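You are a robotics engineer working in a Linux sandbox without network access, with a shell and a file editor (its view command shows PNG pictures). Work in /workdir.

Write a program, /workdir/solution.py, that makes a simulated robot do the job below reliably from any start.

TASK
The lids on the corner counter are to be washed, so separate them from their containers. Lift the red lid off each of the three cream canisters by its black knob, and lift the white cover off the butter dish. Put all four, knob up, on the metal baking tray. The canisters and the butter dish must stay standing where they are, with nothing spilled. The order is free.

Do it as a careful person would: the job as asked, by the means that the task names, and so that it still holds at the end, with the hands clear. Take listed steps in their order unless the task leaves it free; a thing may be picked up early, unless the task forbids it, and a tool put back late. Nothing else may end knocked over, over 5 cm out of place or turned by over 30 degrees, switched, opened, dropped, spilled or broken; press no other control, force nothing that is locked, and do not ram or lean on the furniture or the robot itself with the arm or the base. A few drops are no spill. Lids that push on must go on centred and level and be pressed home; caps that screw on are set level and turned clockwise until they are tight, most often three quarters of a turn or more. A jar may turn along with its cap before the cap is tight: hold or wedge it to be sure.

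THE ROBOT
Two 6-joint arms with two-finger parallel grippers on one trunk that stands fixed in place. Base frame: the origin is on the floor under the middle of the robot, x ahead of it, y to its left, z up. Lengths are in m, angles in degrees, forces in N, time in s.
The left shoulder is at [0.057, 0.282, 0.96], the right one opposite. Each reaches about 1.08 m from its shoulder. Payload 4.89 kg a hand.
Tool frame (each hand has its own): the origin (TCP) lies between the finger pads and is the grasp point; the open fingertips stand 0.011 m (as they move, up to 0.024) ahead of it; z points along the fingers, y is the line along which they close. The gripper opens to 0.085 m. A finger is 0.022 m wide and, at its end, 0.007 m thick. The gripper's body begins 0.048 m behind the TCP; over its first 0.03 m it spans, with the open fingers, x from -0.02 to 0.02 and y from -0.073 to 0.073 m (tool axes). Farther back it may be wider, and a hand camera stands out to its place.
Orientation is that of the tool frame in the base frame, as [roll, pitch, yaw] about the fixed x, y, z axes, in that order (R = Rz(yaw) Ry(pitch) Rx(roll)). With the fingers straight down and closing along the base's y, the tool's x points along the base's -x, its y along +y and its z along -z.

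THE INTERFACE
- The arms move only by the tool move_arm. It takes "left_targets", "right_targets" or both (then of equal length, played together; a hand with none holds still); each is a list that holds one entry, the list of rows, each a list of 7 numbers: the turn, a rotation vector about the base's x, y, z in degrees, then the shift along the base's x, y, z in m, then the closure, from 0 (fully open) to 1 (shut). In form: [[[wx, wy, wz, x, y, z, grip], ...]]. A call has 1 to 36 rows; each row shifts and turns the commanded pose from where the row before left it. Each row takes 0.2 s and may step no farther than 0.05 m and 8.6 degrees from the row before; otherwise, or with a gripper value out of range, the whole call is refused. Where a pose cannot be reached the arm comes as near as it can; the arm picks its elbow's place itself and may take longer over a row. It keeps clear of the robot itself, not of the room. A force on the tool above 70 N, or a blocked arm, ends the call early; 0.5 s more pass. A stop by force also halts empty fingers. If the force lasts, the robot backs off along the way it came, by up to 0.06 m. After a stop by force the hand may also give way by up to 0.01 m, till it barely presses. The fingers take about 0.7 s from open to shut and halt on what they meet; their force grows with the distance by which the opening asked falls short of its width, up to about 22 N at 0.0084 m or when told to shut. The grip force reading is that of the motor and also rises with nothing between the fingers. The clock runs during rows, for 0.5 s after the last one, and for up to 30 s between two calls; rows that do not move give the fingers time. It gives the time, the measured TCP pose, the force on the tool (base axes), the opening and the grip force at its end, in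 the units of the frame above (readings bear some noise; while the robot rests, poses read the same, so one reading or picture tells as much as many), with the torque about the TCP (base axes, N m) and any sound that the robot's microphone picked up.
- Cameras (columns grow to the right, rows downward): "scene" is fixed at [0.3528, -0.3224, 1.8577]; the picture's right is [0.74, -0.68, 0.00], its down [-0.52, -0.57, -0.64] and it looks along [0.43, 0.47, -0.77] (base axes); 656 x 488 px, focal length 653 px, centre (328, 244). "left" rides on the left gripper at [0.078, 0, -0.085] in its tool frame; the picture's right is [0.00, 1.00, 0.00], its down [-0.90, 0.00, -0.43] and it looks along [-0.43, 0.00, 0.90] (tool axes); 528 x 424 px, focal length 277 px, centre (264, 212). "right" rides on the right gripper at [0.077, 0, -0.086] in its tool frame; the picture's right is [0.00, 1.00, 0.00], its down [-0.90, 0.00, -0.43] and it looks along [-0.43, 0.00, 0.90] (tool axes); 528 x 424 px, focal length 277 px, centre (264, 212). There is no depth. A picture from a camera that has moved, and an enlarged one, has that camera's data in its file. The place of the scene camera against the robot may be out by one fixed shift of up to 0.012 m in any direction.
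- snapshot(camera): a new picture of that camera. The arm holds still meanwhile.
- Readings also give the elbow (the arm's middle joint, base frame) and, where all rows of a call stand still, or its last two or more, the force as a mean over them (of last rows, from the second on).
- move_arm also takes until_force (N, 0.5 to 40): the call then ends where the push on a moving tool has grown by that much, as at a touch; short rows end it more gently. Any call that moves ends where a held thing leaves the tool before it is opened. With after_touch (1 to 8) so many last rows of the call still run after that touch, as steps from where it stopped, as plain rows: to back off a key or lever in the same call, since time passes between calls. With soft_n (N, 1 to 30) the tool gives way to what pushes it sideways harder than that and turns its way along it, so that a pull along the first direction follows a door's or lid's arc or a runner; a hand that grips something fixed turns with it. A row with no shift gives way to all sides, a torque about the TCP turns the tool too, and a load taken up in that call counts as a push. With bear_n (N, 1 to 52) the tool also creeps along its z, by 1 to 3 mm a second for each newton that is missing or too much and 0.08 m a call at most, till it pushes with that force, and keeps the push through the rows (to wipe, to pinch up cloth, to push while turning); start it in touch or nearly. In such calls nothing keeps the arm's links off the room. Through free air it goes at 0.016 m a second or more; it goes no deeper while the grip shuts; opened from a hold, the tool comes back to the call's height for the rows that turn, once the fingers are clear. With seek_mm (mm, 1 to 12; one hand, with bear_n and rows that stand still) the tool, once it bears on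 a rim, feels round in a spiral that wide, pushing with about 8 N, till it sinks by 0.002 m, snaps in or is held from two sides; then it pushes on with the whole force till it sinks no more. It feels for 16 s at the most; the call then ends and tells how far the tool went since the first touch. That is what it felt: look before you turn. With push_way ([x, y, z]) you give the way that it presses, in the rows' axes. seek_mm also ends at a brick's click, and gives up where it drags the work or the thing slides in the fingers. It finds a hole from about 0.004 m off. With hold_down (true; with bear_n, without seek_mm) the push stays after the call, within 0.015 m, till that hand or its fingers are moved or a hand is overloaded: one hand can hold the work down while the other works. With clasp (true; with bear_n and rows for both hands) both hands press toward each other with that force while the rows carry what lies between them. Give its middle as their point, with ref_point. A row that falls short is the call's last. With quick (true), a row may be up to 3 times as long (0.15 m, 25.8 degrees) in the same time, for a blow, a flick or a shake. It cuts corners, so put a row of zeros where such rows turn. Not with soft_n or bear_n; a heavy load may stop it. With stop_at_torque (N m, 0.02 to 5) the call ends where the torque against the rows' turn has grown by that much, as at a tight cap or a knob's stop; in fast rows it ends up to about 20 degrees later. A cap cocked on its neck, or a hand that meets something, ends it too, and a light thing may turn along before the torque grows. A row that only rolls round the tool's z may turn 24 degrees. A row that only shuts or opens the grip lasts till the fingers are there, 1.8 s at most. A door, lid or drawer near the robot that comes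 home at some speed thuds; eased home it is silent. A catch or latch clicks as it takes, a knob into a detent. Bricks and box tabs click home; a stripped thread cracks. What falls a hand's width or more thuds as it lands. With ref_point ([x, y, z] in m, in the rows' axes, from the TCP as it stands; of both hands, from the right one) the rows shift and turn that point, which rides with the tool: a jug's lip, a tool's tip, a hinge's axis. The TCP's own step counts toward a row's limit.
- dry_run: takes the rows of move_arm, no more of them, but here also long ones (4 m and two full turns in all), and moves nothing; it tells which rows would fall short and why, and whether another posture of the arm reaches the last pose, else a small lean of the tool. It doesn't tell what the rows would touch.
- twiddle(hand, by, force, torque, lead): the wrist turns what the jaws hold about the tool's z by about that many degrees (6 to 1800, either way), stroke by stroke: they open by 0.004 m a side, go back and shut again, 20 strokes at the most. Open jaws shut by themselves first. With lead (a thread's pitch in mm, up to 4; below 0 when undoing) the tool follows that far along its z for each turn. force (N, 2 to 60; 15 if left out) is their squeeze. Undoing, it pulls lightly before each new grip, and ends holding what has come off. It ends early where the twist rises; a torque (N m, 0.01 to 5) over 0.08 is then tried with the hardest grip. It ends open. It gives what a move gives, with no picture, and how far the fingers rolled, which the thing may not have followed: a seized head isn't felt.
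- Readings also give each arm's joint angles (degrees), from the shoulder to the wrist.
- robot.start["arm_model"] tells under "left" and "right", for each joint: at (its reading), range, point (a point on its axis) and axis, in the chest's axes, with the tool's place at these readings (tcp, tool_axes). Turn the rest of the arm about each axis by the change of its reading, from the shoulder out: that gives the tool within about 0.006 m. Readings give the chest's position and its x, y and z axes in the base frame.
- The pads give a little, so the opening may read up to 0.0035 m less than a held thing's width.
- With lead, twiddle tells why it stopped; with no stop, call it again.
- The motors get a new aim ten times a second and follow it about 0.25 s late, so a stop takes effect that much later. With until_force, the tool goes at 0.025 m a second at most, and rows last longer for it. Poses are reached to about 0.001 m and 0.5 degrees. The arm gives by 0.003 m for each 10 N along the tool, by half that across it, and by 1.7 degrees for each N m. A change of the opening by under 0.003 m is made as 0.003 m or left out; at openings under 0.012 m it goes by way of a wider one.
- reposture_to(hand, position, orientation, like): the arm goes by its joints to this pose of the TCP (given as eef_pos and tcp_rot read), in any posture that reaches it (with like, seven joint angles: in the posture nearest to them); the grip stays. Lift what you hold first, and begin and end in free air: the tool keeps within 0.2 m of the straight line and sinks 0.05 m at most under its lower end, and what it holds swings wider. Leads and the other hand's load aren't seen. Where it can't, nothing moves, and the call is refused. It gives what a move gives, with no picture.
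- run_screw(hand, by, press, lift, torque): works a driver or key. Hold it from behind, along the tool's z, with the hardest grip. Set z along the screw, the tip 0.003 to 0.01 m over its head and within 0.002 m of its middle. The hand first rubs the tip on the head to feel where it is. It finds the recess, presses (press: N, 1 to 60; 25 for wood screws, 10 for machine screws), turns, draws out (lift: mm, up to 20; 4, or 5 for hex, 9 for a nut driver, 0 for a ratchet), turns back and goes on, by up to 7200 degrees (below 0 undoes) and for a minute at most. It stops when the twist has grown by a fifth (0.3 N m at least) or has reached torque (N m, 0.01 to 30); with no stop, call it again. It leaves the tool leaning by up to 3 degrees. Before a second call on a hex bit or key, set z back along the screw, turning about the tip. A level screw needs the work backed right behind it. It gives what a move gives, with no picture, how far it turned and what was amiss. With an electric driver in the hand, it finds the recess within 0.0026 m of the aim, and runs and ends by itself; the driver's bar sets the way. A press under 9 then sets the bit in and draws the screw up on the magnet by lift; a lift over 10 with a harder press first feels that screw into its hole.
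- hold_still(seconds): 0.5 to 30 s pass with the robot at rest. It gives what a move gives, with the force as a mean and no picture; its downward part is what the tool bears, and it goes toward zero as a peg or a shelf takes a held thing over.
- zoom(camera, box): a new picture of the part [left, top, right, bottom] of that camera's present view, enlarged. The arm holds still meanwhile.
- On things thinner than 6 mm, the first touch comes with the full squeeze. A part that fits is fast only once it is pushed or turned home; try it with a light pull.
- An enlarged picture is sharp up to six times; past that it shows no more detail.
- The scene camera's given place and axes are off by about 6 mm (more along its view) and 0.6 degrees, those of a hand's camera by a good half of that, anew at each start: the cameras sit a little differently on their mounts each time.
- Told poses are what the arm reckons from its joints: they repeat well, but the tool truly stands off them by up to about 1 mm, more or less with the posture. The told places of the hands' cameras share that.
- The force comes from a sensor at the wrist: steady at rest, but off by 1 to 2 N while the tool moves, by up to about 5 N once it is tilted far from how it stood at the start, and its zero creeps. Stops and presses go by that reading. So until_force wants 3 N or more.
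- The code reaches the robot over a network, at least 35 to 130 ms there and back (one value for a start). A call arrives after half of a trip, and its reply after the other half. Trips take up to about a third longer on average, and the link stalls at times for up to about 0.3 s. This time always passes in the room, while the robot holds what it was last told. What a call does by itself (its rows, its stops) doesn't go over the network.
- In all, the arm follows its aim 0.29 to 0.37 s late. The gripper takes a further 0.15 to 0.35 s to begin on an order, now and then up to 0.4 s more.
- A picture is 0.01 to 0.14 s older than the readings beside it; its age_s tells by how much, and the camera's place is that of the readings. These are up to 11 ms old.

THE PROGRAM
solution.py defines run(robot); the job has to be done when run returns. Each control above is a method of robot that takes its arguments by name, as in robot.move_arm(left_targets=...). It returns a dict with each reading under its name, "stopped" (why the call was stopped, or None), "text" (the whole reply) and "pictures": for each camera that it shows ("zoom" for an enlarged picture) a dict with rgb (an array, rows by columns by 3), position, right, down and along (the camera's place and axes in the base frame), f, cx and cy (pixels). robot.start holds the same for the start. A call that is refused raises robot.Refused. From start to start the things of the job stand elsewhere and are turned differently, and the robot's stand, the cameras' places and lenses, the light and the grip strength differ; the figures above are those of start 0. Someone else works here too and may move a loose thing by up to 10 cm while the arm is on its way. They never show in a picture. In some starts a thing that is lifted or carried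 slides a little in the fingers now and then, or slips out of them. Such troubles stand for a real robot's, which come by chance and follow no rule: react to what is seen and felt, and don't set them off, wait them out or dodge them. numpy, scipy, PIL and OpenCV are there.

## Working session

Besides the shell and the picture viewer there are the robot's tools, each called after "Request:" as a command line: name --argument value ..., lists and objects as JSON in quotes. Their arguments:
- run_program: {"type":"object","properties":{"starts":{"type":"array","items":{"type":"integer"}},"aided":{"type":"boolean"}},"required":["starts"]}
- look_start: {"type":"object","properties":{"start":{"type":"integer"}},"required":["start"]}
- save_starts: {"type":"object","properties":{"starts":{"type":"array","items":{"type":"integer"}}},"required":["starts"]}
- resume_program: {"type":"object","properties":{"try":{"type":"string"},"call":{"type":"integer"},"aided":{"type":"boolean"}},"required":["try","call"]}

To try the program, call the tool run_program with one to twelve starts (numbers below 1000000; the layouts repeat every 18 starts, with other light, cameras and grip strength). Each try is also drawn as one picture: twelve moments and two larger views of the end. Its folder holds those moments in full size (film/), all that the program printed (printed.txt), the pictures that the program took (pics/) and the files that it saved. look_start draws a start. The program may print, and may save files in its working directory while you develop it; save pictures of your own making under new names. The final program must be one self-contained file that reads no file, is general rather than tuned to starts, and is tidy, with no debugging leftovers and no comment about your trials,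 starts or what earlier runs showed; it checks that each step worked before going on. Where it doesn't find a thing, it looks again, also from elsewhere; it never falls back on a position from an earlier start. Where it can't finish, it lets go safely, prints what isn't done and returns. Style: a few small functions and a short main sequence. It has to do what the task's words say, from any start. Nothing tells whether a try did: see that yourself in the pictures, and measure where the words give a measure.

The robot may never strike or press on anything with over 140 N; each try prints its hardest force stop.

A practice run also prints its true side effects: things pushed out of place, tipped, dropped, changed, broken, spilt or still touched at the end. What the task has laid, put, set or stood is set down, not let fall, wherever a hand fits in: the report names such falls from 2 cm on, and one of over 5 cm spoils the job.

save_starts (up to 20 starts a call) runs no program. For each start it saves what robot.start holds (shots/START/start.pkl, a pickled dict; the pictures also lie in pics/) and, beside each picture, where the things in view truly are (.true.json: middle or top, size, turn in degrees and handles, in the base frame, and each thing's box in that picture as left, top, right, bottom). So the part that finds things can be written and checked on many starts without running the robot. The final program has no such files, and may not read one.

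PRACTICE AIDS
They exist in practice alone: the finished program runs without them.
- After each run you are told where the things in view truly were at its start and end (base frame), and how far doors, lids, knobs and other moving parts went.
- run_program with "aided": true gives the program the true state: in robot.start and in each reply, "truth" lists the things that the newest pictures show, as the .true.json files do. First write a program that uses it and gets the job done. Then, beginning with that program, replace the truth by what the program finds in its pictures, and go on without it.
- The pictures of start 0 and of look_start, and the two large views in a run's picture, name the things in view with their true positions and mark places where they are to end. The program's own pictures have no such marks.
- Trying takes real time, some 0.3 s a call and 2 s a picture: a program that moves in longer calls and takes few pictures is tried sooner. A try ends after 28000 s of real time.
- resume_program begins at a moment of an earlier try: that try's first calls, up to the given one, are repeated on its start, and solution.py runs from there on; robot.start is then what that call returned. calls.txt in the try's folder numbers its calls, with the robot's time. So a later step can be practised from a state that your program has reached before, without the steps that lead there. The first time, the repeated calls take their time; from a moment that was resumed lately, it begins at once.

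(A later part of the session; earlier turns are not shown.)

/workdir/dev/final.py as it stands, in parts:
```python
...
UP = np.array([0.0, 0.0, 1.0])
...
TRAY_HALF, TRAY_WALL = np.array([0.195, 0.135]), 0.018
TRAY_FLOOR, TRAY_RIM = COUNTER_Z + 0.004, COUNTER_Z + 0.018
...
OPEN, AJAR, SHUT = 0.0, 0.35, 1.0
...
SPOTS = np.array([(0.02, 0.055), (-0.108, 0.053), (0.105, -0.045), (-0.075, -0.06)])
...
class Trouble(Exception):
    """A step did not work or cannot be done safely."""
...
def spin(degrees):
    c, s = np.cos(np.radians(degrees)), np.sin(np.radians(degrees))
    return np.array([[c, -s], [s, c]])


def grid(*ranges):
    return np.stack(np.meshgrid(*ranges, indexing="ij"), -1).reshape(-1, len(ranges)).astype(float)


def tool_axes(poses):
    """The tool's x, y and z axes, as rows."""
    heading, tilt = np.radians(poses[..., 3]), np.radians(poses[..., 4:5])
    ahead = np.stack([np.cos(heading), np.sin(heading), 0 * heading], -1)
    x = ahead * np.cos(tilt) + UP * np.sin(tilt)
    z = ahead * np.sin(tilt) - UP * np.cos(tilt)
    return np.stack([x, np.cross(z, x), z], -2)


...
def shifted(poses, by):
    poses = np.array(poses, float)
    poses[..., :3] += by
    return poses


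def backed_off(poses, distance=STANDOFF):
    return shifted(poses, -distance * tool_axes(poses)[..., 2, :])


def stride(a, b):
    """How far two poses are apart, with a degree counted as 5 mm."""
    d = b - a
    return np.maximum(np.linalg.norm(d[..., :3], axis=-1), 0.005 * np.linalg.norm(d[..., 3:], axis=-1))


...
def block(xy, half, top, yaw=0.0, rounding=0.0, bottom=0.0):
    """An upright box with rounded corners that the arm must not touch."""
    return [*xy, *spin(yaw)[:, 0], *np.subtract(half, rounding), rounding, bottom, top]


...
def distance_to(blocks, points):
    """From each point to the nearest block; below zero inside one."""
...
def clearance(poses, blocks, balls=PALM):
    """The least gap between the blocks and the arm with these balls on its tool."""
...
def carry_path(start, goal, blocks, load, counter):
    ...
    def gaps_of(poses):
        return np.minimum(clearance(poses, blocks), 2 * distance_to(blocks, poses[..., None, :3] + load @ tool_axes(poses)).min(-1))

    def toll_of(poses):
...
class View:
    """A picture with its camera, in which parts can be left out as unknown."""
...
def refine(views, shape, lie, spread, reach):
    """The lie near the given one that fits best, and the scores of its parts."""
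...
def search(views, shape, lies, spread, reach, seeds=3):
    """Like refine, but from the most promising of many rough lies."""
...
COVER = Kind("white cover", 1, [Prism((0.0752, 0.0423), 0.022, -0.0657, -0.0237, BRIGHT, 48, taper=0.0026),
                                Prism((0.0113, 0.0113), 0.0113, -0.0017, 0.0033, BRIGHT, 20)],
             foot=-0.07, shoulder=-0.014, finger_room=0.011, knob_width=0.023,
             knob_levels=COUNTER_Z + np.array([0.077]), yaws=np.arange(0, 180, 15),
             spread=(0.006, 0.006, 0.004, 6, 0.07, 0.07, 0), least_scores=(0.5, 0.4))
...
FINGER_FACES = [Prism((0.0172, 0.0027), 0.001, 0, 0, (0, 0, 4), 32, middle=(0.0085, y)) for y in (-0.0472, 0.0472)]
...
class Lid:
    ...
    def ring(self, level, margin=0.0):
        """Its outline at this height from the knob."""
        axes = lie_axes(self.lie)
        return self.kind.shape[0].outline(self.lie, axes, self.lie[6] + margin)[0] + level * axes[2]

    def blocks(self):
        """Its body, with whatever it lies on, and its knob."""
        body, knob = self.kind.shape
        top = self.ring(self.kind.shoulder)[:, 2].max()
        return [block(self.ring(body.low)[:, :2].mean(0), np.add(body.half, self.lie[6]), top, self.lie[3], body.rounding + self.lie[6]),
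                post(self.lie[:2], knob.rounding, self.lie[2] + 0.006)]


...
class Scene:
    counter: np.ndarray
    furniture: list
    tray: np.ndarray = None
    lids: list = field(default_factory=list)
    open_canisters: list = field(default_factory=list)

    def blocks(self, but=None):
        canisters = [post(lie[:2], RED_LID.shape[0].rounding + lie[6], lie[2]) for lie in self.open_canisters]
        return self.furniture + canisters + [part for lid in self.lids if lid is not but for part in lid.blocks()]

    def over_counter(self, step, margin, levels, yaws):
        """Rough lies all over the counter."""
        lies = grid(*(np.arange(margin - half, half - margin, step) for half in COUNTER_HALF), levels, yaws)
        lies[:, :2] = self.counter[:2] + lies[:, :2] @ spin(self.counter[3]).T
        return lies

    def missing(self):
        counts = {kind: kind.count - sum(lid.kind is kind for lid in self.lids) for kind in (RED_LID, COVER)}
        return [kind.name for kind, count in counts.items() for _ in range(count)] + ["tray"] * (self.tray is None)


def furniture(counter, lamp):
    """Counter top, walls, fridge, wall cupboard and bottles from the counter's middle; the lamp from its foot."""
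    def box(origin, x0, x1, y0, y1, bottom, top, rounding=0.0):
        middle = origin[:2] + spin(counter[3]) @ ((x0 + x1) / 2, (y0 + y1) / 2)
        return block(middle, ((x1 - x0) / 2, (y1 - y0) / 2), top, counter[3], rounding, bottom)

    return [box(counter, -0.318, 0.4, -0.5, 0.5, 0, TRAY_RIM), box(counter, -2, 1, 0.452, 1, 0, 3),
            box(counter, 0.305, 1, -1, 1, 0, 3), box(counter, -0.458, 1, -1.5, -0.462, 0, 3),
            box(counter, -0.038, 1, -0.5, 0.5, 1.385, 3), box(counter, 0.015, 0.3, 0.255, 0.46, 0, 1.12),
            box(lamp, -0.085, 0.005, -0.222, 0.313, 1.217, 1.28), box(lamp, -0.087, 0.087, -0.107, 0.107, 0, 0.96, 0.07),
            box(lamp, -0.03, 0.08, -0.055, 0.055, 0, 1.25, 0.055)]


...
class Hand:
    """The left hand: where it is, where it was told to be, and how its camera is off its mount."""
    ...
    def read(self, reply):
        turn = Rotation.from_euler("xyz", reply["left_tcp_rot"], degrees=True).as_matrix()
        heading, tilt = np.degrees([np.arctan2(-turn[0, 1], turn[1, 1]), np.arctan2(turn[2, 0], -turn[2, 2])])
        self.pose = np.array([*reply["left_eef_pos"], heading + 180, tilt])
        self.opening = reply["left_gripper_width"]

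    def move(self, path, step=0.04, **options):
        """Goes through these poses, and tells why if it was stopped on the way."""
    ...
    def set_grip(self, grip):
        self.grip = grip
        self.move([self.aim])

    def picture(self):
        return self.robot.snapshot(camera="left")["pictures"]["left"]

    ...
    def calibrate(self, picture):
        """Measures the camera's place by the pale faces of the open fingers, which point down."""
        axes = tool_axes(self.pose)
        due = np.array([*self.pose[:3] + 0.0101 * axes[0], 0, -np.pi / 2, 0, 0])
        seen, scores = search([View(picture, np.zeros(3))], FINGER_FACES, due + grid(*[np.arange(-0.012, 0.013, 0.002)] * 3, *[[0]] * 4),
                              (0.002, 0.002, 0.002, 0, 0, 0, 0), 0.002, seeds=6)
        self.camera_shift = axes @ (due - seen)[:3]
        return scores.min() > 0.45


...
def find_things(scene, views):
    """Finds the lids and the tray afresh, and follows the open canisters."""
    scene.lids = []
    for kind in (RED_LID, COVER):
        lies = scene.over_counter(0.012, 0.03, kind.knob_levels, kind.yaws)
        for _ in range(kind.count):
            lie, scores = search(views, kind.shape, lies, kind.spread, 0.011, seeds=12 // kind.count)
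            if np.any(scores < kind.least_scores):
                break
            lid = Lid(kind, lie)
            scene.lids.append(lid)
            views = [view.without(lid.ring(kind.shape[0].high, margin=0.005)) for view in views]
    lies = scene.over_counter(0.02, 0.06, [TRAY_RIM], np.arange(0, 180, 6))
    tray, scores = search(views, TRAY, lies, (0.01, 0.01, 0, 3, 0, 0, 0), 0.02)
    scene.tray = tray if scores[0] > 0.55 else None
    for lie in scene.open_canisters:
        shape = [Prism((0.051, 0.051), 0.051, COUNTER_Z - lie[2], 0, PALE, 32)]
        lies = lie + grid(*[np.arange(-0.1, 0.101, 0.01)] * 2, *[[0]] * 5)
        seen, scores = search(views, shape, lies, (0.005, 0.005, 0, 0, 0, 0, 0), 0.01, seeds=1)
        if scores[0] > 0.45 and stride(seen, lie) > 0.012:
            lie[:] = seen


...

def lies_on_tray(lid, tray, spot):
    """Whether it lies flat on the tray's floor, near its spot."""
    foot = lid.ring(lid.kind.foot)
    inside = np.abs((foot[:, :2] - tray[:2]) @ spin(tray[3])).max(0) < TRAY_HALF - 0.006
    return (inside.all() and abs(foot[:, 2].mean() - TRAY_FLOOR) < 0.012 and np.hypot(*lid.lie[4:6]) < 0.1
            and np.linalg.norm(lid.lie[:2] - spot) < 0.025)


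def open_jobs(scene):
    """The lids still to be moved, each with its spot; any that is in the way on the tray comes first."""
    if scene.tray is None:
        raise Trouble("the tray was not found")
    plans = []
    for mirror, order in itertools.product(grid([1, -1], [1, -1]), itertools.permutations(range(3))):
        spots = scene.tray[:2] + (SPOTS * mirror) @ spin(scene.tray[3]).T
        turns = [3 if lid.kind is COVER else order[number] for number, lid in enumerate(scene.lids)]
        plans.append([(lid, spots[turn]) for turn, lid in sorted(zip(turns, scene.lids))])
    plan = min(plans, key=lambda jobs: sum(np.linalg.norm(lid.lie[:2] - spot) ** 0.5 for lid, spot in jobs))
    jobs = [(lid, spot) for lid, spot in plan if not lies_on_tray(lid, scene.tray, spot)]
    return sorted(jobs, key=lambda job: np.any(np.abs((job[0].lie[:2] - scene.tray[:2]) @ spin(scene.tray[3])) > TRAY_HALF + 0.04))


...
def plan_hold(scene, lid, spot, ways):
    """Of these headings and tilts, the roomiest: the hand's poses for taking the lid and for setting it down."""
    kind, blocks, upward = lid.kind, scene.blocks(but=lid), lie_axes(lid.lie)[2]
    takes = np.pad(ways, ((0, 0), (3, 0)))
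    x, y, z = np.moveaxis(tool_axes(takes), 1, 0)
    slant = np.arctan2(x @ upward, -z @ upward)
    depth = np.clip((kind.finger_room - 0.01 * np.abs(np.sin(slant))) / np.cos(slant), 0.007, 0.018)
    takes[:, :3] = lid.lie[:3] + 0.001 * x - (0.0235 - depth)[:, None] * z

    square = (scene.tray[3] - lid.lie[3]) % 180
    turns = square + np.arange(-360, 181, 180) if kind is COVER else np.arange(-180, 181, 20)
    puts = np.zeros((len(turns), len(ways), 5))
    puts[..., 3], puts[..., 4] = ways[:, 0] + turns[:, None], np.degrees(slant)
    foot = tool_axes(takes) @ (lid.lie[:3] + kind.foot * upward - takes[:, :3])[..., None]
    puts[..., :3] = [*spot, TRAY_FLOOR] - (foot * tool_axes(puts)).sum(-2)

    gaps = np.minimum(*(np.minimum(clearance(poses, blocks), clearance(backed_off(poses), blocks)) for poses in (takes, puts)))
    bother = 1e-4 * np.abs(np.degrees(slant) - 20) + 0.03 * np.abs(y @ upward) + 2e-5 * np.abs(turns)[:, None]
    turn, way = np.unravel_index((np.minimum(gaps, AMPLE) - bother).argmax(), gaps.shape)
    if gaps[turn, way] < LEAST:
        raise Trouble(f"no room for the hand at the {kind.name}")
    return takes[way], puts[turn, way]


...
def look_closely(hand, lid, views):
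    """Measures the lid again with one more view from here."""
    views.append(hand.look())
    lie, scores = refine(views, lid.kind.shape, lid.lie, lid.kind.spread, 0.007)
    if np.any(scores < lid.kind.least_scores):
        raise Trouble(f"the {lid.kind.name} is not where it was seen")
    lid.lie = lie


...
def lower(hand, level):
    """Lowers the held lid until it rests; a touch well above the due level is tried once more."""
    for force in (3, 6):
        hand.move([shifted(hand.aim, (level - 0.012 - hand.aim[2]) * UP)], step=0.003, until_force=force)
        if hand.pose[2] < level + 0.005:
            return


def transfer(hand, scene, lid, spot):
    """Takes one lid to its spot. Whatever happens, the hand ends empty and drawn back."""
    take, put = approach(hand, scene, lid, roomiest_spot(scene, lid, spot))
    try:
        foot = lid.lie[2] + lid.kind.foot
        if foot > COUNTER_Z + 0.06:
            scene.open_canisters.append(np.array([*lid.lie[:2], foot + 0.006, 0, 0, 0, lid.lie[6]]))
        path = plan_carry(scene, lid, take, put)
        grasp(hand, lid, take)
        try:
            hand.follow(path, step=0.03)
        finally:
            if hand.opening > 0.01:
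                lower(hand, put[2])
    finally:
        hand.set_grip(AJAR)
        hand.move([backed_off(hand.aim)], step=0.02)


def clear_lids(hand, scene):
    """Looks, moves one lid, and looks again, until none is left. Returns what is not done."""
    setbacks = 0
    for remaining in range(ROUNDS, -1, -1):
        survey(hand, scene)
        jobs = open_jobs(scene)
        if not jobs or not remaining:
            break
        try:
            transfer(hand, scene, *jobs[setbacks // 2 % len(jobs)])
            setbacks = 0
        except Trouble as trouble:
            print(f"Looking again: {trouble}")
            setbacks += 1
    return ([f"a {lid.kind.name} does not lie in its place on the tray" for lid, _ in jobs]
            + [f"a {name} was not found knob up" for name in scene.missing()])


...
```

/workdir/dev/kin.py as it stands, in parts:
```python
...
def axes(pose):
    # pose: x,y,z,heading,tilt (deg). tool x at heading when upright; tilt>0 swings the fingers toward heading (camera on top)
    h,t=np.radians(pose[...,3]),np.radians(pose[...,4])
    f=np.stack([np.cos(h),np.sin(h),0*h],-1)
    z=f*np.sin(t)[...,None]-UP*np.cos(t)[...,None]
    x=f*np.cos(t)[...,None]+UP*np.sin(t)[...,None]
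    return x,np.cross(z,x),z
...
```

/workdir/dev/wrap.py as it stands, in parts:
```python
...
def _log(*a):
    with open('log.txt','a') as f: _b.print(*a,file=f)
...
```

```bash
cd /workdir/dev && cp final.py final_v1.py && python - <<'EOF'
s=open('final.py').read()
def rep(a,b):
    global s
    assert s.count(a)==1,(s.count(a),a)
    s=s.replace(a,b)
rep('''    open_canisters: list = field(default_factory=list)
''','''    open_canisters: list = field(default_factory=list)
    served_spots: set = field(default_factory=set)
''')
rep('''    return (inside.all() and abs(foot[:, 2].mean() - TRAY_FLOOR) < 0.012 and np.hypot(*lid.lie[4:6]) < 0.1
            and np.linalg.norm(lid.lie[:2] - spot) < 0.025)
''','''    flat = abs(foot[:, 2].mean() - TRAY_FLOOR) < 0.014 and np.hypot(*lid.lie[4:6]) < 0.11
    return inside.all() and flat and np.linalg.norm(lid.lie[:2] - spot) < 0.025
''')
rep('''    """The lids still to be moved, each with its spot; any that is in the way on the tray comes first."""
    if scene.tray is None:
        raise Trouble("the tray was not found")
    plans = []
    for mirror, order in itertools.product(grid([1, -1], [1, -1]), itertools.permutations(range(3))):
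        spots = scene.tray[:2] + (SPOTS * mirror) @ spin(scene.tray[3]).T
        turns = [3 if lid.kind is COVER else order[number] for number, lid in enumerate(scene.lids)]
        plans.append([(lid, spots[turn]) for turn, lid in sorted(zip(turns, scene.lids))])
    plan = min(plans, key=lambda jobs: sum(np.linalg.norm(lid.lie[:2] - spot) ** 0.5 for lid, spot in jobs))
    jobs = [(lid, spot) for lid, spot in plan if not lies_on_tray(lid, scene.tray, spot)]
    return sorted(jobs, key=lambda job: np.any(np.abs((job[0].lie[:2] - scene.tray[:2]) @ spin(scene.tray[3])) > TRAY_HALF + 0.04))
''','''    """The lids still to be set down, as (spot's number, lid, spot); any that is on the tray comes first."""
    tray, plans = scene.tray, []
    if tray is None:
        raise Trouble("the tray was not found")
    for mirror, order in itertools.product(grid([1, -1], [1, -1]), itertools.permutations(range(3))):
        spots = tray[:2] + (SPOTS * mirror) @ spin(tray[3]).T
        numbers = [3 if lid.kind is COVER else order[index] for index, lid in enumerate(scene.lids)]
        plans.append(sorted(zip(numbers, scene.lids, spots[numbers])))
    plan = min(plans, key=lambda jobs: sum(np.linalg.norm(lid.lie[:2] - spot) ** 0.5 for _, lid, spot in jobs))
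    jobs = [(number, lid, spot) for number, lid, spot in plan
            if number not in scene.served_spots or not lies_on_tray(lid, tray, spot)]
    return sorted(jobs, key=lambda job: beyond_tray(tray, job[1].lie) > 0.04)
''')
rep('''def lies_on_tray(lid, tray, spot):
    """Whether it lies flat on the tray's floor, near its spot."""
    foot = lid.ring(lid.kind.foot)
    inside = np.abs((foot[:, :2] - tray[:2]) @ spin(tray[3])).max(0) < TRAY_HALF - 0.006
''','''def beyond_tray(tray, points):
    """How far the outermost of these points lies outside the tray's rim; below zero if all are inside."""
    return (np.abs((points[..., :2] - tray[:2]) @ spin(tray[3])) - TRAY_HALF).max()


def lies_on_tray(lid, tray, spot):
    """Whether it lies flat on the tray's floor, near its spot."""
    foot = lid.ring(lid.kind.foot)
''')
rep('''    return inside.all() and flat and np''','''    return flat and beyond_tray(tray, foot) < -0.006 and np''')
rep('''    lie, scores = refine(views, lid.kind.shape, lid.lie, lid.kind.spread, 0.007)
    if np.any(scores < lid.kind.least_scores):
        raise Trouble(f"the {lid.kind.name} is not where it was seen")
''','''    kind = lid.kind
    lie, scores = refine(views, kind.shape, lid.lie, kind.spread, 0.007)
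    if np.any(scores < kind.least_scores):
        lie, scores = search(views, kind.shape, around(lid.lie, 0.025, 0.005), kind.spread, 0.005, seeds=4)
    if np.any(scores < kind.least_scores):
        raise Trouble(f"the {kind.name} is not where it was seen")
''')
rep('''def tool_axes(poses):''','''def around(lie, reach, step, axes=3):
    """This lie shifted in steps along its first few axes."""
    shifts = grid(*[np.arange(-reach, reach + step / 2, step)] * axes)
    return lie + np.pad(shifts, ((0, 0), (0, len(lie) - axes)))


def tool_axes(poses):''')
rep('''        seen, scores = search([View(picture, np.zeros(3))], FINGER_FACES, due + grid(*[np.arange(-0.012, 0.013, 0.002)] * 3, *[[0]] * 4),
''','''        seen, scores = search([View(picture, np.zeros(3))], FINGER_FACES, around(due, 0.012, 0.002),
''')
rep('''        lies = lie + grid(*[np.arange(-0.1, 0.101, 0.01)] * 2, *[[0]] * 5)
''','''        lies = around(lie, 0.1, 0.01, axes=2)
''')
rep('''    for force in (3, 6):
        hand.move([shifted(hand.aim, (level - 0.012 - hand.aim[2]) * UP)], step=0.003, until_force=force)
        if hand.pose[2] < level + 0.005:
            return
''','''    for force in (3, 6):
        if hand.holds() and hand.pose[2] > level + 0.005:
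            hand.move([shifted(hand.aim, (level - 0.012 - hand.aim[2]) * UP)], step=0.003, until_force=force)
    if not hand.holds():
        raise Trouble("the lid slipped out of the fingers")
''')
rep('''            if hand.opening > 0.01:
                lower(hand, put[2])
''','''            lower(hand, put[2])
''')
rep('''    def picture(self):''','''    def holds(self):
        return self.grip == SHUT and self.opening > 0.01

    def picture(self):''')
rep('''        try:
            transfer(hand, scene, *jobs[setbacks // 2 % len(jobs)])
            setbacks = 0
''','''        number, lid, spot = jobs[setbacks // 2 % len(jobs)]
        try:
            transfer(hand, scene, lid, spot)
            scene.served_spots.add(number)
            setbacks = 0
''')
rep('''for lid, _ in jobs]''','''for _, lid, _ in jobs]''')
rep('''        return np.minimum(clearance(poses, blocks), 2 * distance_to(blocks, poses[..., None, :3] + load @ tool_axes(poses)).min(-1))
''','''        foot = poses[..., None, :3] + load @ tool_axes(poses)
        return np.minimum(clearance(poses, blocks), 2 * distance_to(blocks, foot).min(-1))
''')
rep('''        return [block(self.ring(body.low)[:, :2].mean(0), np.add(body.half, self.lie[6]), top, self.lie[3], body.rounding + self.lie[6]),
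''','''        middle, extra = self.ring(body.low)[:, :2].mean(0), self.lie[6]
        return [block(middle, np.add(body.half, extra), top, self.lie[3], body.rounding + extra),
''')
rep('''    gaps = np.minimum(*(np.minimum(clearance(poses, blocks), clearance(backed_off(poses), blocks)) for poses in (takes, puts)))
''','''    gaps = np.minimum(*(clearance(np.array([poses, backed_off(poses)]), blocks).min(0) for poses in (takes, puts)))
''')
rep('''            box(lamp, -0.085, 0.005, -0.222, 0.313, 1.217, 1.28), box(lamp, -0.087, 0.087, -0.107, 0.107, 0, 0.96, 0.07),
            box(lamp, -0.03, 0.08, -0.055, 0.055, 0, 1.25, 0.055)]
''','''            box(lamp, -0.085, 0.005, -0.222, 0.313, 1.217, 1.28), box(lamp, -0.03, 0.08, -0.055, 0.055, 0, 1.25, 0.055),
            box(lamp, -0.087, 0.087, -0.107, 0.107, 0, 0.96, 0.07)]
''')
open('final.py','w').write(s)
EOF
awk 'length>120{print FILENAME": "FNR": "length}' final.py; python -c "import final"; cat ../runs/006_start0/printed.txt | tail -20; ls ../runs/006_start0 ../runs/011_start111; cat ../runs/011_start111/printed.txt; cat ../runs/011_start111/calls.txt | tail -40 | cut -c1-220
```

```text
  t=77.7 aim=[  0.569   0.254   0.971 300.     20.   ] err=[-0.0004 -0.0003  0.0008 -0.0959  0.3003] F=[-0.8, 0.0, 0.6] w=0.0272 stop=None []
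  t=80.0 aim=[  0.569   0.254   0.949 300.     20.   ] err=[-0.0004 -0.0006  0.0124 -0.0303  0.4001] F=[-0.5, 0.3, 1.7] w=0.0272 stop=stopped in row 8 (left hand): the force on the tool changed by as much as was asked; the commanded pose now lies on the row's line, as far along as the tool got []
  t=81.3 aim=[  0.569   0.253   0.961 299.97   20.4  ] err=[ 0.     -0.0001  0.     -0.1003 -0.1   ] F=[-0.4, 0.0, 1.1] w=0.056 stop=None []
  t=82.7 aim=[  0.569   0.253   1.011 299.97   20.4  ] err=[-0.0002  0.0005  0.     -0.1003 -0.1   ] F=[-0.7, -0.1, 1.0] w=0.056 stop=None []
  now {'name': 'popcorn lid', 'centre': [0.57, 0.252, 0.936], 'size': [0.1, 0.1, 0.044], 'yaw': 90.0, 'tilt': 0, 'foot_top_z': [0.914, 0.958], 'handles': [[0.57, 0.252, 0.952]]}
== butter dish lid 0
  grasp [  0.931  -0.09    0.994 315.     65.   ] 0.011
  t=87.2 aim=[  0.899  -0.058   1.055 315.     65.   ] err=[-0.0009 -0.0001  0.0007 -0.2808 -0.2999] F=[-2.0, 1.1, 3.3] w=0.0851 stop=None []
  t=88.7 aim=[  0.931  -0.09    1.019 315.     65.   ] err=[-0.001   0.0004  0.001  -0.1904 -0.3   ] F=[-1.5, 1.2, 3.3] w=0.0553 stop=None []
  t=90.2 aim=[  0.931  -0.09    0.994 315.     65.   ] err=[-0.0003 -0.0001  0.0005 -0.1905 -0.2   ] F=[-1.9, 0.8, 3.4] w=0.0553 stop=None []
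  t=91.8 aim=[  0.931  -0.09    0.994 315.     65.   ] err=[-0.0002 -0.0001  0.0003 -0.0905 -0.2   ] F=[-2.1, 0.9, 3.8] w=0.0232 stop=None []
  t=93.6 aim=[  0.931  -0.09    1.034 315.     65.   ] err=[-0.0003 -0.0002 -0.0002 -0.1808 -0.2999] F=[-1.6, 1.0, 0.3] w=0.0232 stop=None []
  put [  0.672   0.166   0.991 310.     65.   ] 0.018
  t=96.7 aim=[  0.672   0.166   1.071 310.     65.   ] err=[-0.0008 -0.      0.0009  0.1714 -0.1997] F=[-1.7, 0.5, 0.5] w=0.0232 stop=None []
  t=98.4 aim=[  0.672   0.166   1.003 310.     65.   ] err=[-0.0001  0.0001  0.0005  0.0714 -0.1997] F=[-1.8, 0.5, 0.6] w=0.0232 stop=None []
  t=100.1 aim=[  0.672   0.166   0.981 310.     65.   ] err=[-0.0005  0.0002  0.017   0.1    -0.1   ] F=[-1.5, 1.0, 2.1] w=0.0232 stop=stopped in row 5 (left hand): the force on the tool changed by as much as was asked; the commanded pose now lies on the row's line, as far along as the tool got []
  t=101.7 aim=[  0.672   0.166   0.998 310.1    64.9  ] err=[0. 0. 0. 0. 0.] F=[-1.8, 0.9, 3.1] w=0.0557 stop=None []
  t=103.0 aim=[  0.672   0.166   1.048 310.1    64.9  ] err=[0.0002 0.0003 0.0003 0.0094 0.    ] F=[-1.7, 0.5, 2.7] w=0.0557 stop=None []
  now {'name': 'butter dish lid', 'centre': [0.68, 0.157, 0.951], 'size': [0.15, 0.086, 0.075], 'yaw': -91.0, 'tilt': 0, 'foot_top_z': [0.914, 0.988], 'handles': [[0.68, 0.157, 0.984]]}
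  t=108.1 aim=[  0.53   0.17   1.36 180.     0.  ] err=[-0.0001 -0.0004 -0.0005  0.0003 -0.1   ] F=[-0.1, -0.1, -0.4] w=0.0851 stop=None []
../runs/006_start0:
calls.txt
film
film.png
log.pkl
pics
printed.txt
solution.py

../runs/011_start111:
calls.txt
film
film.png
pics
printed.txt
solution.py
Looking again: stopped in row 16 (left hand): the held thing left the tool; the commanded pose is now the measured one
All four lids lie on the tray, knob up.
46 113.0 s snapshot
47 116.2 s move_arm
48 116.3 s snapshot
49 131.4 s move_arm
50 131.5 s snapshot
51 132.8 s move_arm
52 132.9 s snapshot
53 134.6 s move_arm
54 137.4 s move_arm
55 139.6 s move_arm
56 142.8 s move_arm
57 146.1 s move_arm
58 147.5 s move_arm
59 149.3 s move_arm
60 158.0 s move_arm
61 158.1 s snapshot
62 163.9 s move_arm
63 164.0 s snapshot
64 167.5 s move_arm
65 167.6 s snapshot
66 170.6 s move_arm
67 170.7 s snapshot
68 184.2 s move_arm
69 184.3 s snapshot
70 185.8 s move_arm
71 185.8 s snapshot
72 187.6 s move_arm
73 190.5 s move_arm
74 192.1 s move_arm
75 196.2 s move_arm
76 197.8 s move_arm
77 199.3 s move_arm
78 202.4 s move_arm
79 202.5 s snapshot
80 208.2 s move_arm
81 208.4 s snapshot
82 211.8 s move_arm
83 211.9 s snapshot
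84 214.9 s move_arm
85 215.0 s snapshot
```

```bash
cd /workdir/dev && cat > stress.py <<'EOF'

# stress options: let go in mid carry
_rng=np.random.default_rng();_N=dict(carry=0,when=int(_rng.integers(4)),find=0)
_fo=Hand.follow
def _follow(s,path,step=0.04):
    if s.grip==SHUT:
        _N['carry']+=1
        if _N['carry']-1 in (_N['when'],_N['when']+2):
            P=np.vstack([np.linspace(a,b,20) for a,b in zip([s.aim]+list(path[:-1]),path)])
            low=[i for i in range(10,len(P)) if P[i,2]<path[-1][2]+0.012]
            w=np.array([stride(P[i-1],P[i]) for i in low])+1e-6
            i=low[_rng.choice(len(low),p=w/w.sum())]
            _fo(s,list(path[:i//20])+[P[i]],step);_log('  LET GO at',P[i])
            s.set_grip(AJAR);s.opening=0;s.grip=SHUT
            raise Trouble('emulated slip')
    return _fo(s,path,step)
Hand.follow=_follow
EOF
cat final.py wrap.py stress.py > ../solution.py
```

```text
(no output)
```

Request:
run_program --starts '[38,39,41,72,40,55]' --aided true

```text
start 38: the program ran to its end; ended at 293 s after 124 calls; force stops 0; side effects: none; picture: runs/012_start38/film.png
truly, at the start (base frame, m): corn lid middle [0.68, 0.5, 1.056], turned 90.0 degrees; baking tray middle [0.675, 0.22, 0.919], turned -90.0 degrees; butter dish lid middle [0.941, -0.1, 0.954], turned -86.0 degrees; coffee lid middle [0.63, -0.05, 1.046], turned 90.0 degrees; popcorn lid middle [0.7, -0.18, 1.026], turned 90.0 degrees; coffee canister middle [0.63, -0.05, 0.97], turned -90.0 degrees; left fridge door middle [0.413, -0.504, 1.27], turned to 0.0 degrees (shut 0.0, open 110.0); corn canister middle [0.68, 0.5, 0.975], turned -90.0 degrees; popcorn canister middle [0.7, -0.18, 0.96], turned -90.0 degrees
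truly, at the end (base frame, m): corn lid middle [0.725, 0.325, 0.936], turned 88.0 degrees; baking tray middle [0.675, 0.22, 0.919], turned -90.0 degrees; butter dish lid middle [0.739, 0.143, 0.951], turned -91.0 degrees; coffee lid middle [0.623, 0.112, 0.936], turned 92.0 degrees; popcorn lid middle [0.622, 0.24, 0.936], turned 89.0 degrees; coffee canister middle [0.629, -0.05, 0.97], turned -90.0 degrees; left fridge door middle [0.413, -0.504, 1.27], turned to 0.0 degrees (shut 0.0, open 110.0); popcorn canister middle [0.699, -0.18, 0.96], turned -90.0 degrees
truly, parts that move: left fridge door turns from 0 (shut) to 110 (open) degrees: 0 at the start, 0 to 0 on the way, 0 at the end; desk lamp switch turns from 0 (shut) to 50 (open) degrees: -0 at the start, -0 to -0 on the way, -0 at the end; corner right drawer slides from 0 (shut) to 345 (open) mm: 0 at the start, 0 to 0 on the way, 0 at the end; corner left drawer slides from 0 (shut) to 345 (open) mm: 0 at the start, 0 to 0 on the way, 0 at the end
Looking again: the lid slipped out of the fingers
Looking again: the lid slipped out of the fingers
All four lids lie on the tray, knob up.

start 39: the program ran to its end; ended at 297 s after 124 calls; force stops 0; side effects: none; picture: runs/012_start39/film.png
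truly, at the start (base frame, m): corn lid middle [0.68, 0.45, 1.056], turned 90.0 degrees; baking tray middle [0.675, 0.17, 0.919], turned -90.0 degrees; butter dish lid middle [0.941, -0.15, 0.954], turned -86.0 degrees; coffee lid middle [0.63, -0.1, 1.046], turned 90.0 degrees; popcorn lid middle [0.7, -0.23, 1.026], turned 90.0 degrees; corn canister middle [0.68, 0.45, 0.975], turned -90.0 degrees; coffee canister middle [0.63, -0.1, 0.97], turned -90.0 degrees; desk lamp middle [0.925, 0.205, 1.091], turned -90.0 degrees; desk lamp switch middle [0.865, 0.16, 0.948], turned to -0.0 degrees (shut 0.0, open 50.0)
truly, at the end (base frame, m): corn lid middle [0.723, 0.276, 0.936], turned 89.0 degrees; baking tray middle [0.675, 0.17, 0.919], turned -90.0 degrees; butter dish lid middle [0.741, 0.095, 0.951], turned -91.0 degrees; coffee lid middle [0.626, 0.06, 0.936], turned 91.0 degrees; popcorn lid middle [0.623, 0.189, 0.936], turned 90.0 degrees; coffee canister middle [0.63, -0.1, 0.97], turned -90.0 degrees
truly, parts that move: desk lamp switch turns from 0 (shut) to 50 (open) degrees: -0 at the start, -0 to -0 on the way, -0 at the end; corner right drawer slides from 0 (shut) to 345 (open) mm: 0 at the start, 0 to 0 on the way, 0 at the end; corner left drawer slides from 0 (shut) to 345 (open) mm: 0 at the start, 0 to 0 on the way, 0 at the end
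Looking again: the lid slipped out of the fingers
Looking again: the lid slipped out of the fingers
All four lids lie on the tray, knob up.

start 41: the program ran to its end; ended at 297 s after 125 calls; force stops 0; side effects: none; picture: runs/012_start41/film.png
truly, at the start (base frame, m): corn lid middle [0.68, 0.45, 1.056], turned 90.0 degrees; baking tray middle [0.675, 0.17, 0.919], turned -90.0 degrees; butter dish lid middle [0.941, -0.15, 0.954], turned -86.0 degrees; coffee lid middle [0.63, -0.1, 1.046], turned 90.0 degrees; popcorn lid middle [0.7, -0.23, 1.026], turned 90.0 degrees; left fridge door middle [0.413, -0.554, 1.27], turned to 0.0 degrees (shut 0.0, open 110.0); coffee canister middle [0.63, -0.1, 0.97], turned -90.0 degrees
truly, at the end (base frame, m): corn lid middle [0.719, 0.275, 0.936], turned 90.0 degrees; baking tray middle [0.675, 0.17, 0.919], turned -90.0 degrees; butter dish lid middle [0.734, 0.092, 0.951], turned -90.0 degrees; coffee lid middle [0.619, 0.063, 0.936], turned 89.0 degrees; popcorn lid middle [0.618, 0.189, 0.936], turned 90.0 degrees; left fridge door middle [0.413, -0.554, 1.27], turned to 0.0 degrees (shut 0.0, open 110.0); coffee canister middle [0.629, -0.1, 0.97], turned -90.0 degrees
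truly, parts that move: left fridge door turns from 0 (shut) to 110 (open) degrees: 0 at the start, 0 to 0 on the way, 0 at the end; desk lamp switch turns from 0 (shut) to 50 (open) degrees: -0 at the start, -0 to -0 on the way, -0 at the end; corner right drawer slides from 0 (shut) to 345 (open) mm: 0 at the start, 0 to 0 on the way, 0 at the end; corner left drawer slides from 0 (shut) to 345 (open) mm: 0 at the start, 0 to 0 on the way, 0 at the end
Looking again: the lid slipped out of the fingers
Looking again: the lid slipped out of the fingers
All four lids lie on the tray, knob up.

start 72: the program ran to its end; ended at 297 s after 124 calls; force stops 0; side effects: none; picture: runs/012_start72/film.png
truly, at the start (base frame, m): corn lid middle [0.68, 0.5, 1.056], turned 90.0 degrees; baking tray middle [0.625, 0.231, 0.919], turned -91.0 degrees; butter dish lid middle [0.941, -0.1, 0.954], turned -86.0 degrees; coffee lid middle [0.63, -0.05, 1.046], turned 90.0 degrees; popcorn lid middle [0.7, -0.18, 1.026], turned 90.0 degrees; corn canister middle [0.68, 0.5, 0.975], turned -90.0 degrees; coffee canister middle [0.63, -0.05, 0.97], turned -90.0 degrees; desk lamp middle [0.925, 0.255, 1.091], turned -90.0 degrees; left fridge door middle [0.413, -0.504, 1.27], turned to 0.0 degrees (shut 0.0, open 110.0); popcorn canister middle [0.7, -0.18, 0.96], turned -90.0 degrees; desk lamp switch middle [0.865, 0.21, 0.948], turned to -0.0 degrees (shut 0.0, open 50.0); old green bottle middle [0.901, 0.53, 0.985], turned -90.0 degrees
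truly, at the end (base frame, m): corn lid middle [0.673, 0.335, 0.936], turned 89.0 degrees; baking tray middle [0.625, 0.231, 0.919], turned -90.0 degrees; butter dish lid middle [0.689, 0.152, 0.951], turned -92.0 degrees; coffee lid middle [0.573, 0.122, 0.936], turned 90.0 degrees; popcorn lid middle [0.573, 0.25, 0.936], turned 90.0 degrees; coffee canister middle [0.63, -0.05, 0.97], turned -90.0 degrees; left fridge door middle [0.413, -0.504, 1.27], turned to 0.0 degrees (shut 0.0, open 110.0); popcorn canister middle [0.7, -0.18, 0.96], turned -90.0 degrees
truly, parts that move: left fridge door turns from 0 (shut) to 110 (open) degrees: 0 at the start, 0 to 0 on the way, 0 at the end; desk lamp switch turns from 0 (shut) to 50 (open) degrees: -0 at the start, -0 to -0 on the way, -0 at the end; corner right drawer slides from 0 (shut) to 345 (open) mm: 0 at the start, 0 to 0 on the way, 0 at the end; corner left drawer slides from 0 (shut) to 345 (open) mm: 0 at the start, 0 to 0 on the way, 0 at the end
Looking again: the lid slipped out of the fingers
Looking again: the lid slipped out of the fingers
All four lids lie on the tray, knob up.

start 40: the program ran to its end; ended at 304 s after 126 calls; force stops 0; side effects: none; picture: runs/012_start40/film.png
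truly, at the start (base frame, m): corn lid middle [0.68, 0.5, 1.056], turned 90.0 degrees; baking tray middle [0.675, 0.22, 0.919], turned -90.0 degrees; butter dish lid middle [0.941, -0.1, 0.954], turned -86.0 degrees; coffee lid middle [0.63, -0.05, 1.046], turned 90.0 degrees; popcorn lid middle [0.7, -0.18, 1.026], turned 90.0 degrees; coffee canister middle [0.63, -0.05, 0.97], turned -90.0 degrees; left fridge door middle [0.413, -0.504, 1.27], turned to 0.0 degrees (shut 0.0, open 110.0); corn canister middle [0.68, 0.5, 0.975], turned -90.0 degrees; popcorn canister middle [0.7, -0.18, 0.96], turned -90.0 degrees
truly, at the end (base frame, m): corn lid middle [0.727, 0.324, 0.936], turned 89.0 degrees; baking tray middle [0.675, 0.22, 0.919], turned -90.0 degrees; butter dish lid middle [0.735, 0.153, 0.951], turned -89.0 degrees; coffee lid middle [0.625, 0.109, 0.936], turned 90.0 degrees; popcorn lid middle [0.624, 0.239, 0.936], turned 90.0 degrees; coffee canister middle [0.63, -0.05, 0.97], turned -90.0 degrees; left fridge door middle [0.413, -0.504, 1.27], turned to 0.0 degrees (shut 0.0, open 110.0); popcorn canister middle [0.7, -0.18, 0.96], turned -90.0 degrees
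truly, parts that move: left fridge door turns from 0 (shut) to 110 (open) degrees: 0 at the start, 0 to 0 on the way, 0 at the end; desk lamp switch turns from 0 (shut) to 50 (open) degrees: -0 at the start, -0 to -0 on the way, -0 at the end; corner right drawer slides from 0 (shut) to 345 (open) mm: 0 at the start, 0 to 0 on the way, 0 at the end; corner left drawer slides from 0 (shut) to 345 (open) mm: 0 at the start, 0 to 0 on the way, 0 at the end
Looking again: the lid slipped out of the fingers
Looking again: the lid slipped out of the fingers
All four lids lie on the tray, knob up.

start 55: the program ran to its end; ended at 273 s after 115 calls; force stops 0; side effects: none; picture: runs/012_start55/film.png
truly, at the start (base frame, m): corn lid middle [0.68, 0.45, 1.056], turned 90.0 degrees; baking tray middle [0.675, 0.17, 0.919], turned -90.0 degrees; butter dish lid middle [0.941, -0.15, 0.954], turned -86.0 degrees; coffee lid middle [0.63, -0.1, 1.046], turned 90.0 degrees; popcorn lid middle [0.7, -0.23, 1.026], turned 90.0 degrees; left fridge door middle [0.413, -0.554, 1.27], turned to 0.0 degrees (shut 0.0, open 110.0); coffee canister middle [0.63, -0.1, 0.97], turned -90.0 degrees
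truly, at the end (base frame, m): corn lid middle [0.719, 0.276, 0.936], turned 90.0 degrees; baking tray middle [0.675, 0.17, 0.919], turned -90.0 degrees; butter dish lid middle [0.734, 0.094, 0.951], turned -91.0 degrees; coffee lid middle [0.62, 0.063, 0.936], turned 90.0 degrees; popcorn lid middle [0.621, 0.191, 0.936], turned 90.0 degrees; left fridge door middle [0.413, -0.554, 1.27], turned to 0.0 degrees (shut 0.0, open 110.0); coffee canister middle [0.63, -0.1, 0.97], turned -90.0 degrees
truly, parts that move: left fridge door turns from 0 (shut) to 110 (open) degrees: 0 at the start, 0 to 0 on the way, 0 at the end; desk lamp switch turns from 0 (shut) to 50 (open) degrees: -0 at the start, -0 to -0 on the way, -0 at the end; corner right drawer slides from 0 (shut) to 345 (open) mm: 0 at the start, 0 to 0 on the way, 0 at the end; corner left drawer slides from 0 (shut) to 345 (open) mm: 0 at the start, 0 to 0 on the way, 0 at the end
Looking again: the lid slipped out of the fingers
Looking again: the white cover is not where it was seen
All four lids lie on the tray, knob up.
```

```bash
cd /workdir/runs && cut -c1-200 012_start55/log.txt; for s in 38 39 40 41 72; do echo == $s; grep -A3 "LET GO" 012_start$s/log.txt | cut -c1-200; done
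```

```text
FIND 4 cof [-1  1 -2] lean 1/0|pop [-1  0 -5] lean 3/0|cor [ 2  2 -5] lean 2/0|but [-4  1  1] lean 0/0 tray [-1.  1.] []
  CLOSE pop [ 0  1 -2] lean 1/0 [0.722 0.697]
  CLOSE pop [ 0  1 -1] lean 1/0 [0.811 0.787]
  TAKE [  0.699  -0.226   1.049 290.     25.   ] PUT [  0.618   0.194   0.96  290.     25.323]
   t 36.6 [0.6996, -0.2264, 1.0479] F [0.2, -0.2, 0.9] w 0.0551 5 None None
   t 46.2 [0.6195, 0.1944, 0.9585] F [1.0, -0.8, 1.7] w 0.0271 3 stopped in row 13 (left hand): the force on the tool changed by as muc None
  DOWN -1.4 mm, w 0.0271
FIND 4 pop [-1  1 -1] lean 1/0|cof [-1  1 -2] lean 0/0|cor [ 1  2 -4] lean 1/0|but [-3  0  1] lean 2/0 tray [-1.  1.] [array([ 0.7  , -0.229])]
  CLOSE cof [ 2  2 -8] lean 2/0 [0.728 0.706]
  CLOSE cof [0 1 2] lean 0/0 [0.822 0.799]
  TAKE [  0.631  -0.098   1.072 230.     20.   ] PUT [  0.621   0.065   0.96  230.     20.003]
   t 81.4 [0.6303, -0.0975, 1.0709] F [0.3, -0.2, 0.6] w 0.0551 5 None None
   t 89.4 [0.621, 0.0648, 0.961] F [0.2, 0.0, 1.6] w 0.0267 3 stopped in row 13 (left hand): the force on the tool changed by as muc None
  DOWN 1.2 mm, w 0.0267
FIND 4 cof [-1  1 -2] lean 1/0|pop [-1  1 -1] lean 1/0|cor [ 2  2 -4] lean 1/0|but [-5  2  3] lean 2/0 tray [-1.  1.] [array([ 0.7  , -0.229]), array([ 0.63 , -0.099])]
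  CLOSE cor [-1  1 -6] lean 1/0 [0.714 0.704]
  CLOSE cor [-1  1 -4] lean 1/0 [0.789 0.797]
  TAKE [ 0.677  0.449  1.076 50.    25.   ] PUT [ 0.717  0.274  0.96  50.    25.72 ]
   t 127.8 [0.6778, 0.4504, 1.0763] F [0.0, -0.8, 0.5] w 0.0551 5 None None
   t 135.8 [0.7179, 0.2751, 0.9562] F [0.6, -0.7, 0.7] w 0.0271 3 stopped in row 14 (left hand): the force on the tool changed by as muc None
  DOWN -3.7 mm, w 0.0271
FIND 4 cof [-1  1 -4] lean 0/0|pop [-1  1 -2] lean 0/0|cor [ 0  1 -3] lean 1/0|but [-5  2  4] lean 2/0 tray [-1.  1.] [array([ 0.7  , -0.229]), array([ 0.63 , -0.099]), array([0.679, 0.451])]
  CLOSE but [-1  2  0] lean 1/0 [0.728 0.677]
  CLOSE but [-2  3  1] lean 1/0 [0.776 0.769]
  TAKE [  0.93   -0.136   0.997 310.     60.   ] PUT [  0.726   0.108   0.993 306.148  59.717]
   t 178.7 [0.9297, -0.1364, 0.9963] F [0.1, -0.5, 0.1] w 0.0551 5 None None
  LET GO at [  0.897  -0.115   1.026 310.223  60.   ]
PRINT Looking again: the lid slipped out of the fingers
FIND 4 cof [-1  1 -4] lean 0/0|cor [-2  0  1] lean 0/0|pop [-1  1 -1] lean 1/0|but [-1  0 -2] lean 11/12 tray [-1.  1.] [array([ 0.7  , -0.229]), array([ 0.63 , -0.099]), array([0.679, 0.451])]
  CLOSE but [52 -4  4] lean 11/11 [-0.009  0.012]
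PRINT Looking again: the white cover is not where it was seen
FIND 4 cof [-1  1 -3] lean 1/0|cor [-2  0  1] lean 0/0|pop [-1  1 -1] lean 1/0|but [-3  1  1] lean 1/0 tray [-1.  1.] [array([ 0.7  , -0.229]), array([ 0.63 , -0.099]), array([0.679, 0.451])]
  CLOSE but [-1  1 -1] lean 1/0 [0.757 0.651]
  CLOSE but [-1  1 -2] lean 1/0 [0.843 0.711]
  TAKE [  0.806  -0.096   0.99  285.     50.   ] PUT [  0.729   0.108   0.995 295.488  50.804]
   t 247.3 [0.8044, -0.0964, 0.9887] F [0.0, -0.2, 1.3] w 0.0561 5 None None
   t 254.9 [0.7283, 0.1067, 0.9927] F [0.8, -0.3, 0.9] w 0.0231 3 stopped in row 14 (left hand): the force on the tool changed by as muc None
  DOWN -2.5 mm, w 0.0231
FIND 4 cof [-1  1 -4] lean 0/0|cor [ 0  1 -2] lean 1/0|pop [-1  1 -1] lean 1/0|but [-3  0 -1] lean 2/0 tray [-1.  1.] [array([ 0.7  , -0.229]), array([ 0.63 , -0.099]), array([0.679, 0.451])]
PRINT All four lids lie on the tray, knob up.
== 38
  LET GO at [  0.633   0.096   0.992 250.044  19.716]
PRINT Looking again: the lid slipped out of the fingers
FIND 4 cof [ 2  0 -3] lean 4/0|pop [ 4 -1 -2] lean 1/0|cor [ 6  2 -6] lean 2/0|but [-3 -1  8] lean 2/0 tray [ 3. -1.] [array([ 0.699, -0.182]), array([ 0.631, -0.049])]
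  CLOSE cof [ 0  0 -2] lean 1/0 [0.723 0.715]
--
  LET GO at [ 0.72   0.34   0.992 60.    20.129]
PRINT Looking again: the lid slipped out of the fingers
FIND 4 cof [ 3  0 -3] lean 1/0|cor [ 5 -1 -1] lean 1/0|pop [ 4 -1 -2] lean 1/0|but [-1 -1  7] lean 1/0 tray [ 4. -1.] [array([ 0.699, -0.182]), array([ 0.631, -0.049]), array([0.682, 0.498])]
  CLOSE cor [ 2 -2 -3] lean 1/0 [0.706 0.712]
== 39
  LET GO at [ 0.717  0.295  0.992 60.    25.544]
PRINT Looking again: the lid slipped out of the fingers
FIND 4 cof [ 3  0 -2] lean 1/0|pop [ 3 -1 -2] lean 1/0|cor [ 4  0 -2] lean 1/0|but [-6  2  8] lean 3/0 tray [ 3. -0.] [array([ 0.7  , -0.229]), array([ 0.631, -0.097]), array([0.68, 0.45])]
  CLOSE cor [ 0  0 -4] lean 1/0 [0.704 0.711]
--
  LET GO at [  0.796  -0.026   1.025 310.265  60.05 ]
PRINT Looking again: the lid slipped out of the fingers
FIND 4 cof [ 3  0 -2] lean 1/0|cor [ 4  0 -2] lean 0/0|pop [ 3  0 -3] lean 0/0|but [-2  1  6] lean 7/9 tray [3. 0.] [array([ 0.7  , -0.229]), array([ 0.631, -0.097]), array([0.68, 0.45])]
  CLOSE but [-1  2  0] lean 10/9 [0.743 0.718]
== 40
  LET GO at [ 0.719  0.351  0.999 43.927 25.   ]
PRINT Looking again: the lid slipped out of the fingers
FIND 4 cof [ 3  0 -1] lean 0/0|pop [ 3 -1 -2] lean 0/0|cor [ 5  1 -4] lean 4/4|but [-7  3 10] lean 2/0 tray [ 3. -0.] [array([ 0.701, -0.179]), array([ 0.632, -0.048]), array([0.68 , 0.501])]
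  CLOSE cor [ 0  2 -7] lean 4/4 [0.719 0.708]
--
  LET GO at [  0.886  -0.046   1.025 314.689  60.   ]
PRINT Looking again: the lid slipped out of the fingers
FIND 4 cof [ 2  0 -1] lean 0/0|cor [ 2 -1 -1] lean 1/0|pop [ 2 -1 -2] lean 0/0|but [-2  2  4] lean 10/11 tray [ 3. -0.] [array([ 0.701, -0.179]), array([ 0.632, -0.048]), array([0.68 , 0.501])]
  CLOSE but [ 0  2 -1] lean 11/11 [0.736 0.592]
== 41
  LET GO at [  0.633   0.041   0.992 269.384  20.   ]
PRINT Looking again: the lid slipped out of the fingers
FIND 4 pop [-2  0  0] lean 1/0|cof [-1 -1 -2] lean 3/0|cor [ 1  1 -6] lean 2/0|but [-4  0  2] lean 1/0 tray [-2. -1.] [array([ 0.699, -0.231]), array([ 0.629, -0.101])]
  CLOSE cof [ 0  0 -4] lean 2/0 [0.721 0.723]
--
  LET GO at [ 0.716  0.281  0.992 55.    25.557]
PRINT Looking again: the lid slipped out of the fingers
FIND 4 cof [-1 -1 -2] lean 1/0|cor [-2  0  0] lean 0/0|pop [-2  0  0] lean 1/0|but [-2  1  2] lean 0/0 tray [-2. -0.] [array([ 0.699, -0.231]), array([ 0.629, -0.101]), array([0.68, 0.45])]
  CLOSE cor [-1  0 -2] lean 0/0 [0.74  0.708]
== 72
  LET GO at [ 0.676  0.34   0.991 43.727 25.224]
PRINT Looking again: the lid slipped out of the fingers
FIND 4 cor [ 2  0 -3] lean 0/0|cof [ 2 -1 -2] lean 1/0|pop [ 2 -1 -3] lean 0/0|but [-5  1  6] lean 3/0 tray [ 3. -1.] [array([ 0.701, -0.179]), array([ 0.631, -0.05 ]), array([0.681, 0.501])]
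  CLOSE cor [ 0  0 -1] lean 0/0 [0.731 0.701]
--
  LET GO at [  0.698   0.145   1.025 310.105  60.491]
PRINT Looking again: the lid slipped out of the fingers
FIND 4 cor [ 2  0 -1] lean 0/0|cof [ 3 -1 -2] lean 1/0|pop [ 2 -1 -1] lean 1/0|but [ 1 -1 -1] lean 1/0 tray [ 3. -1.] [array([ 0.701, -0.179]), array([ 0.631, -0.05 ]), array([0.681, 0.501])]
  CLOSE but [ 0  2 -4] lean 1/0 [0.645 0.49 ]
```

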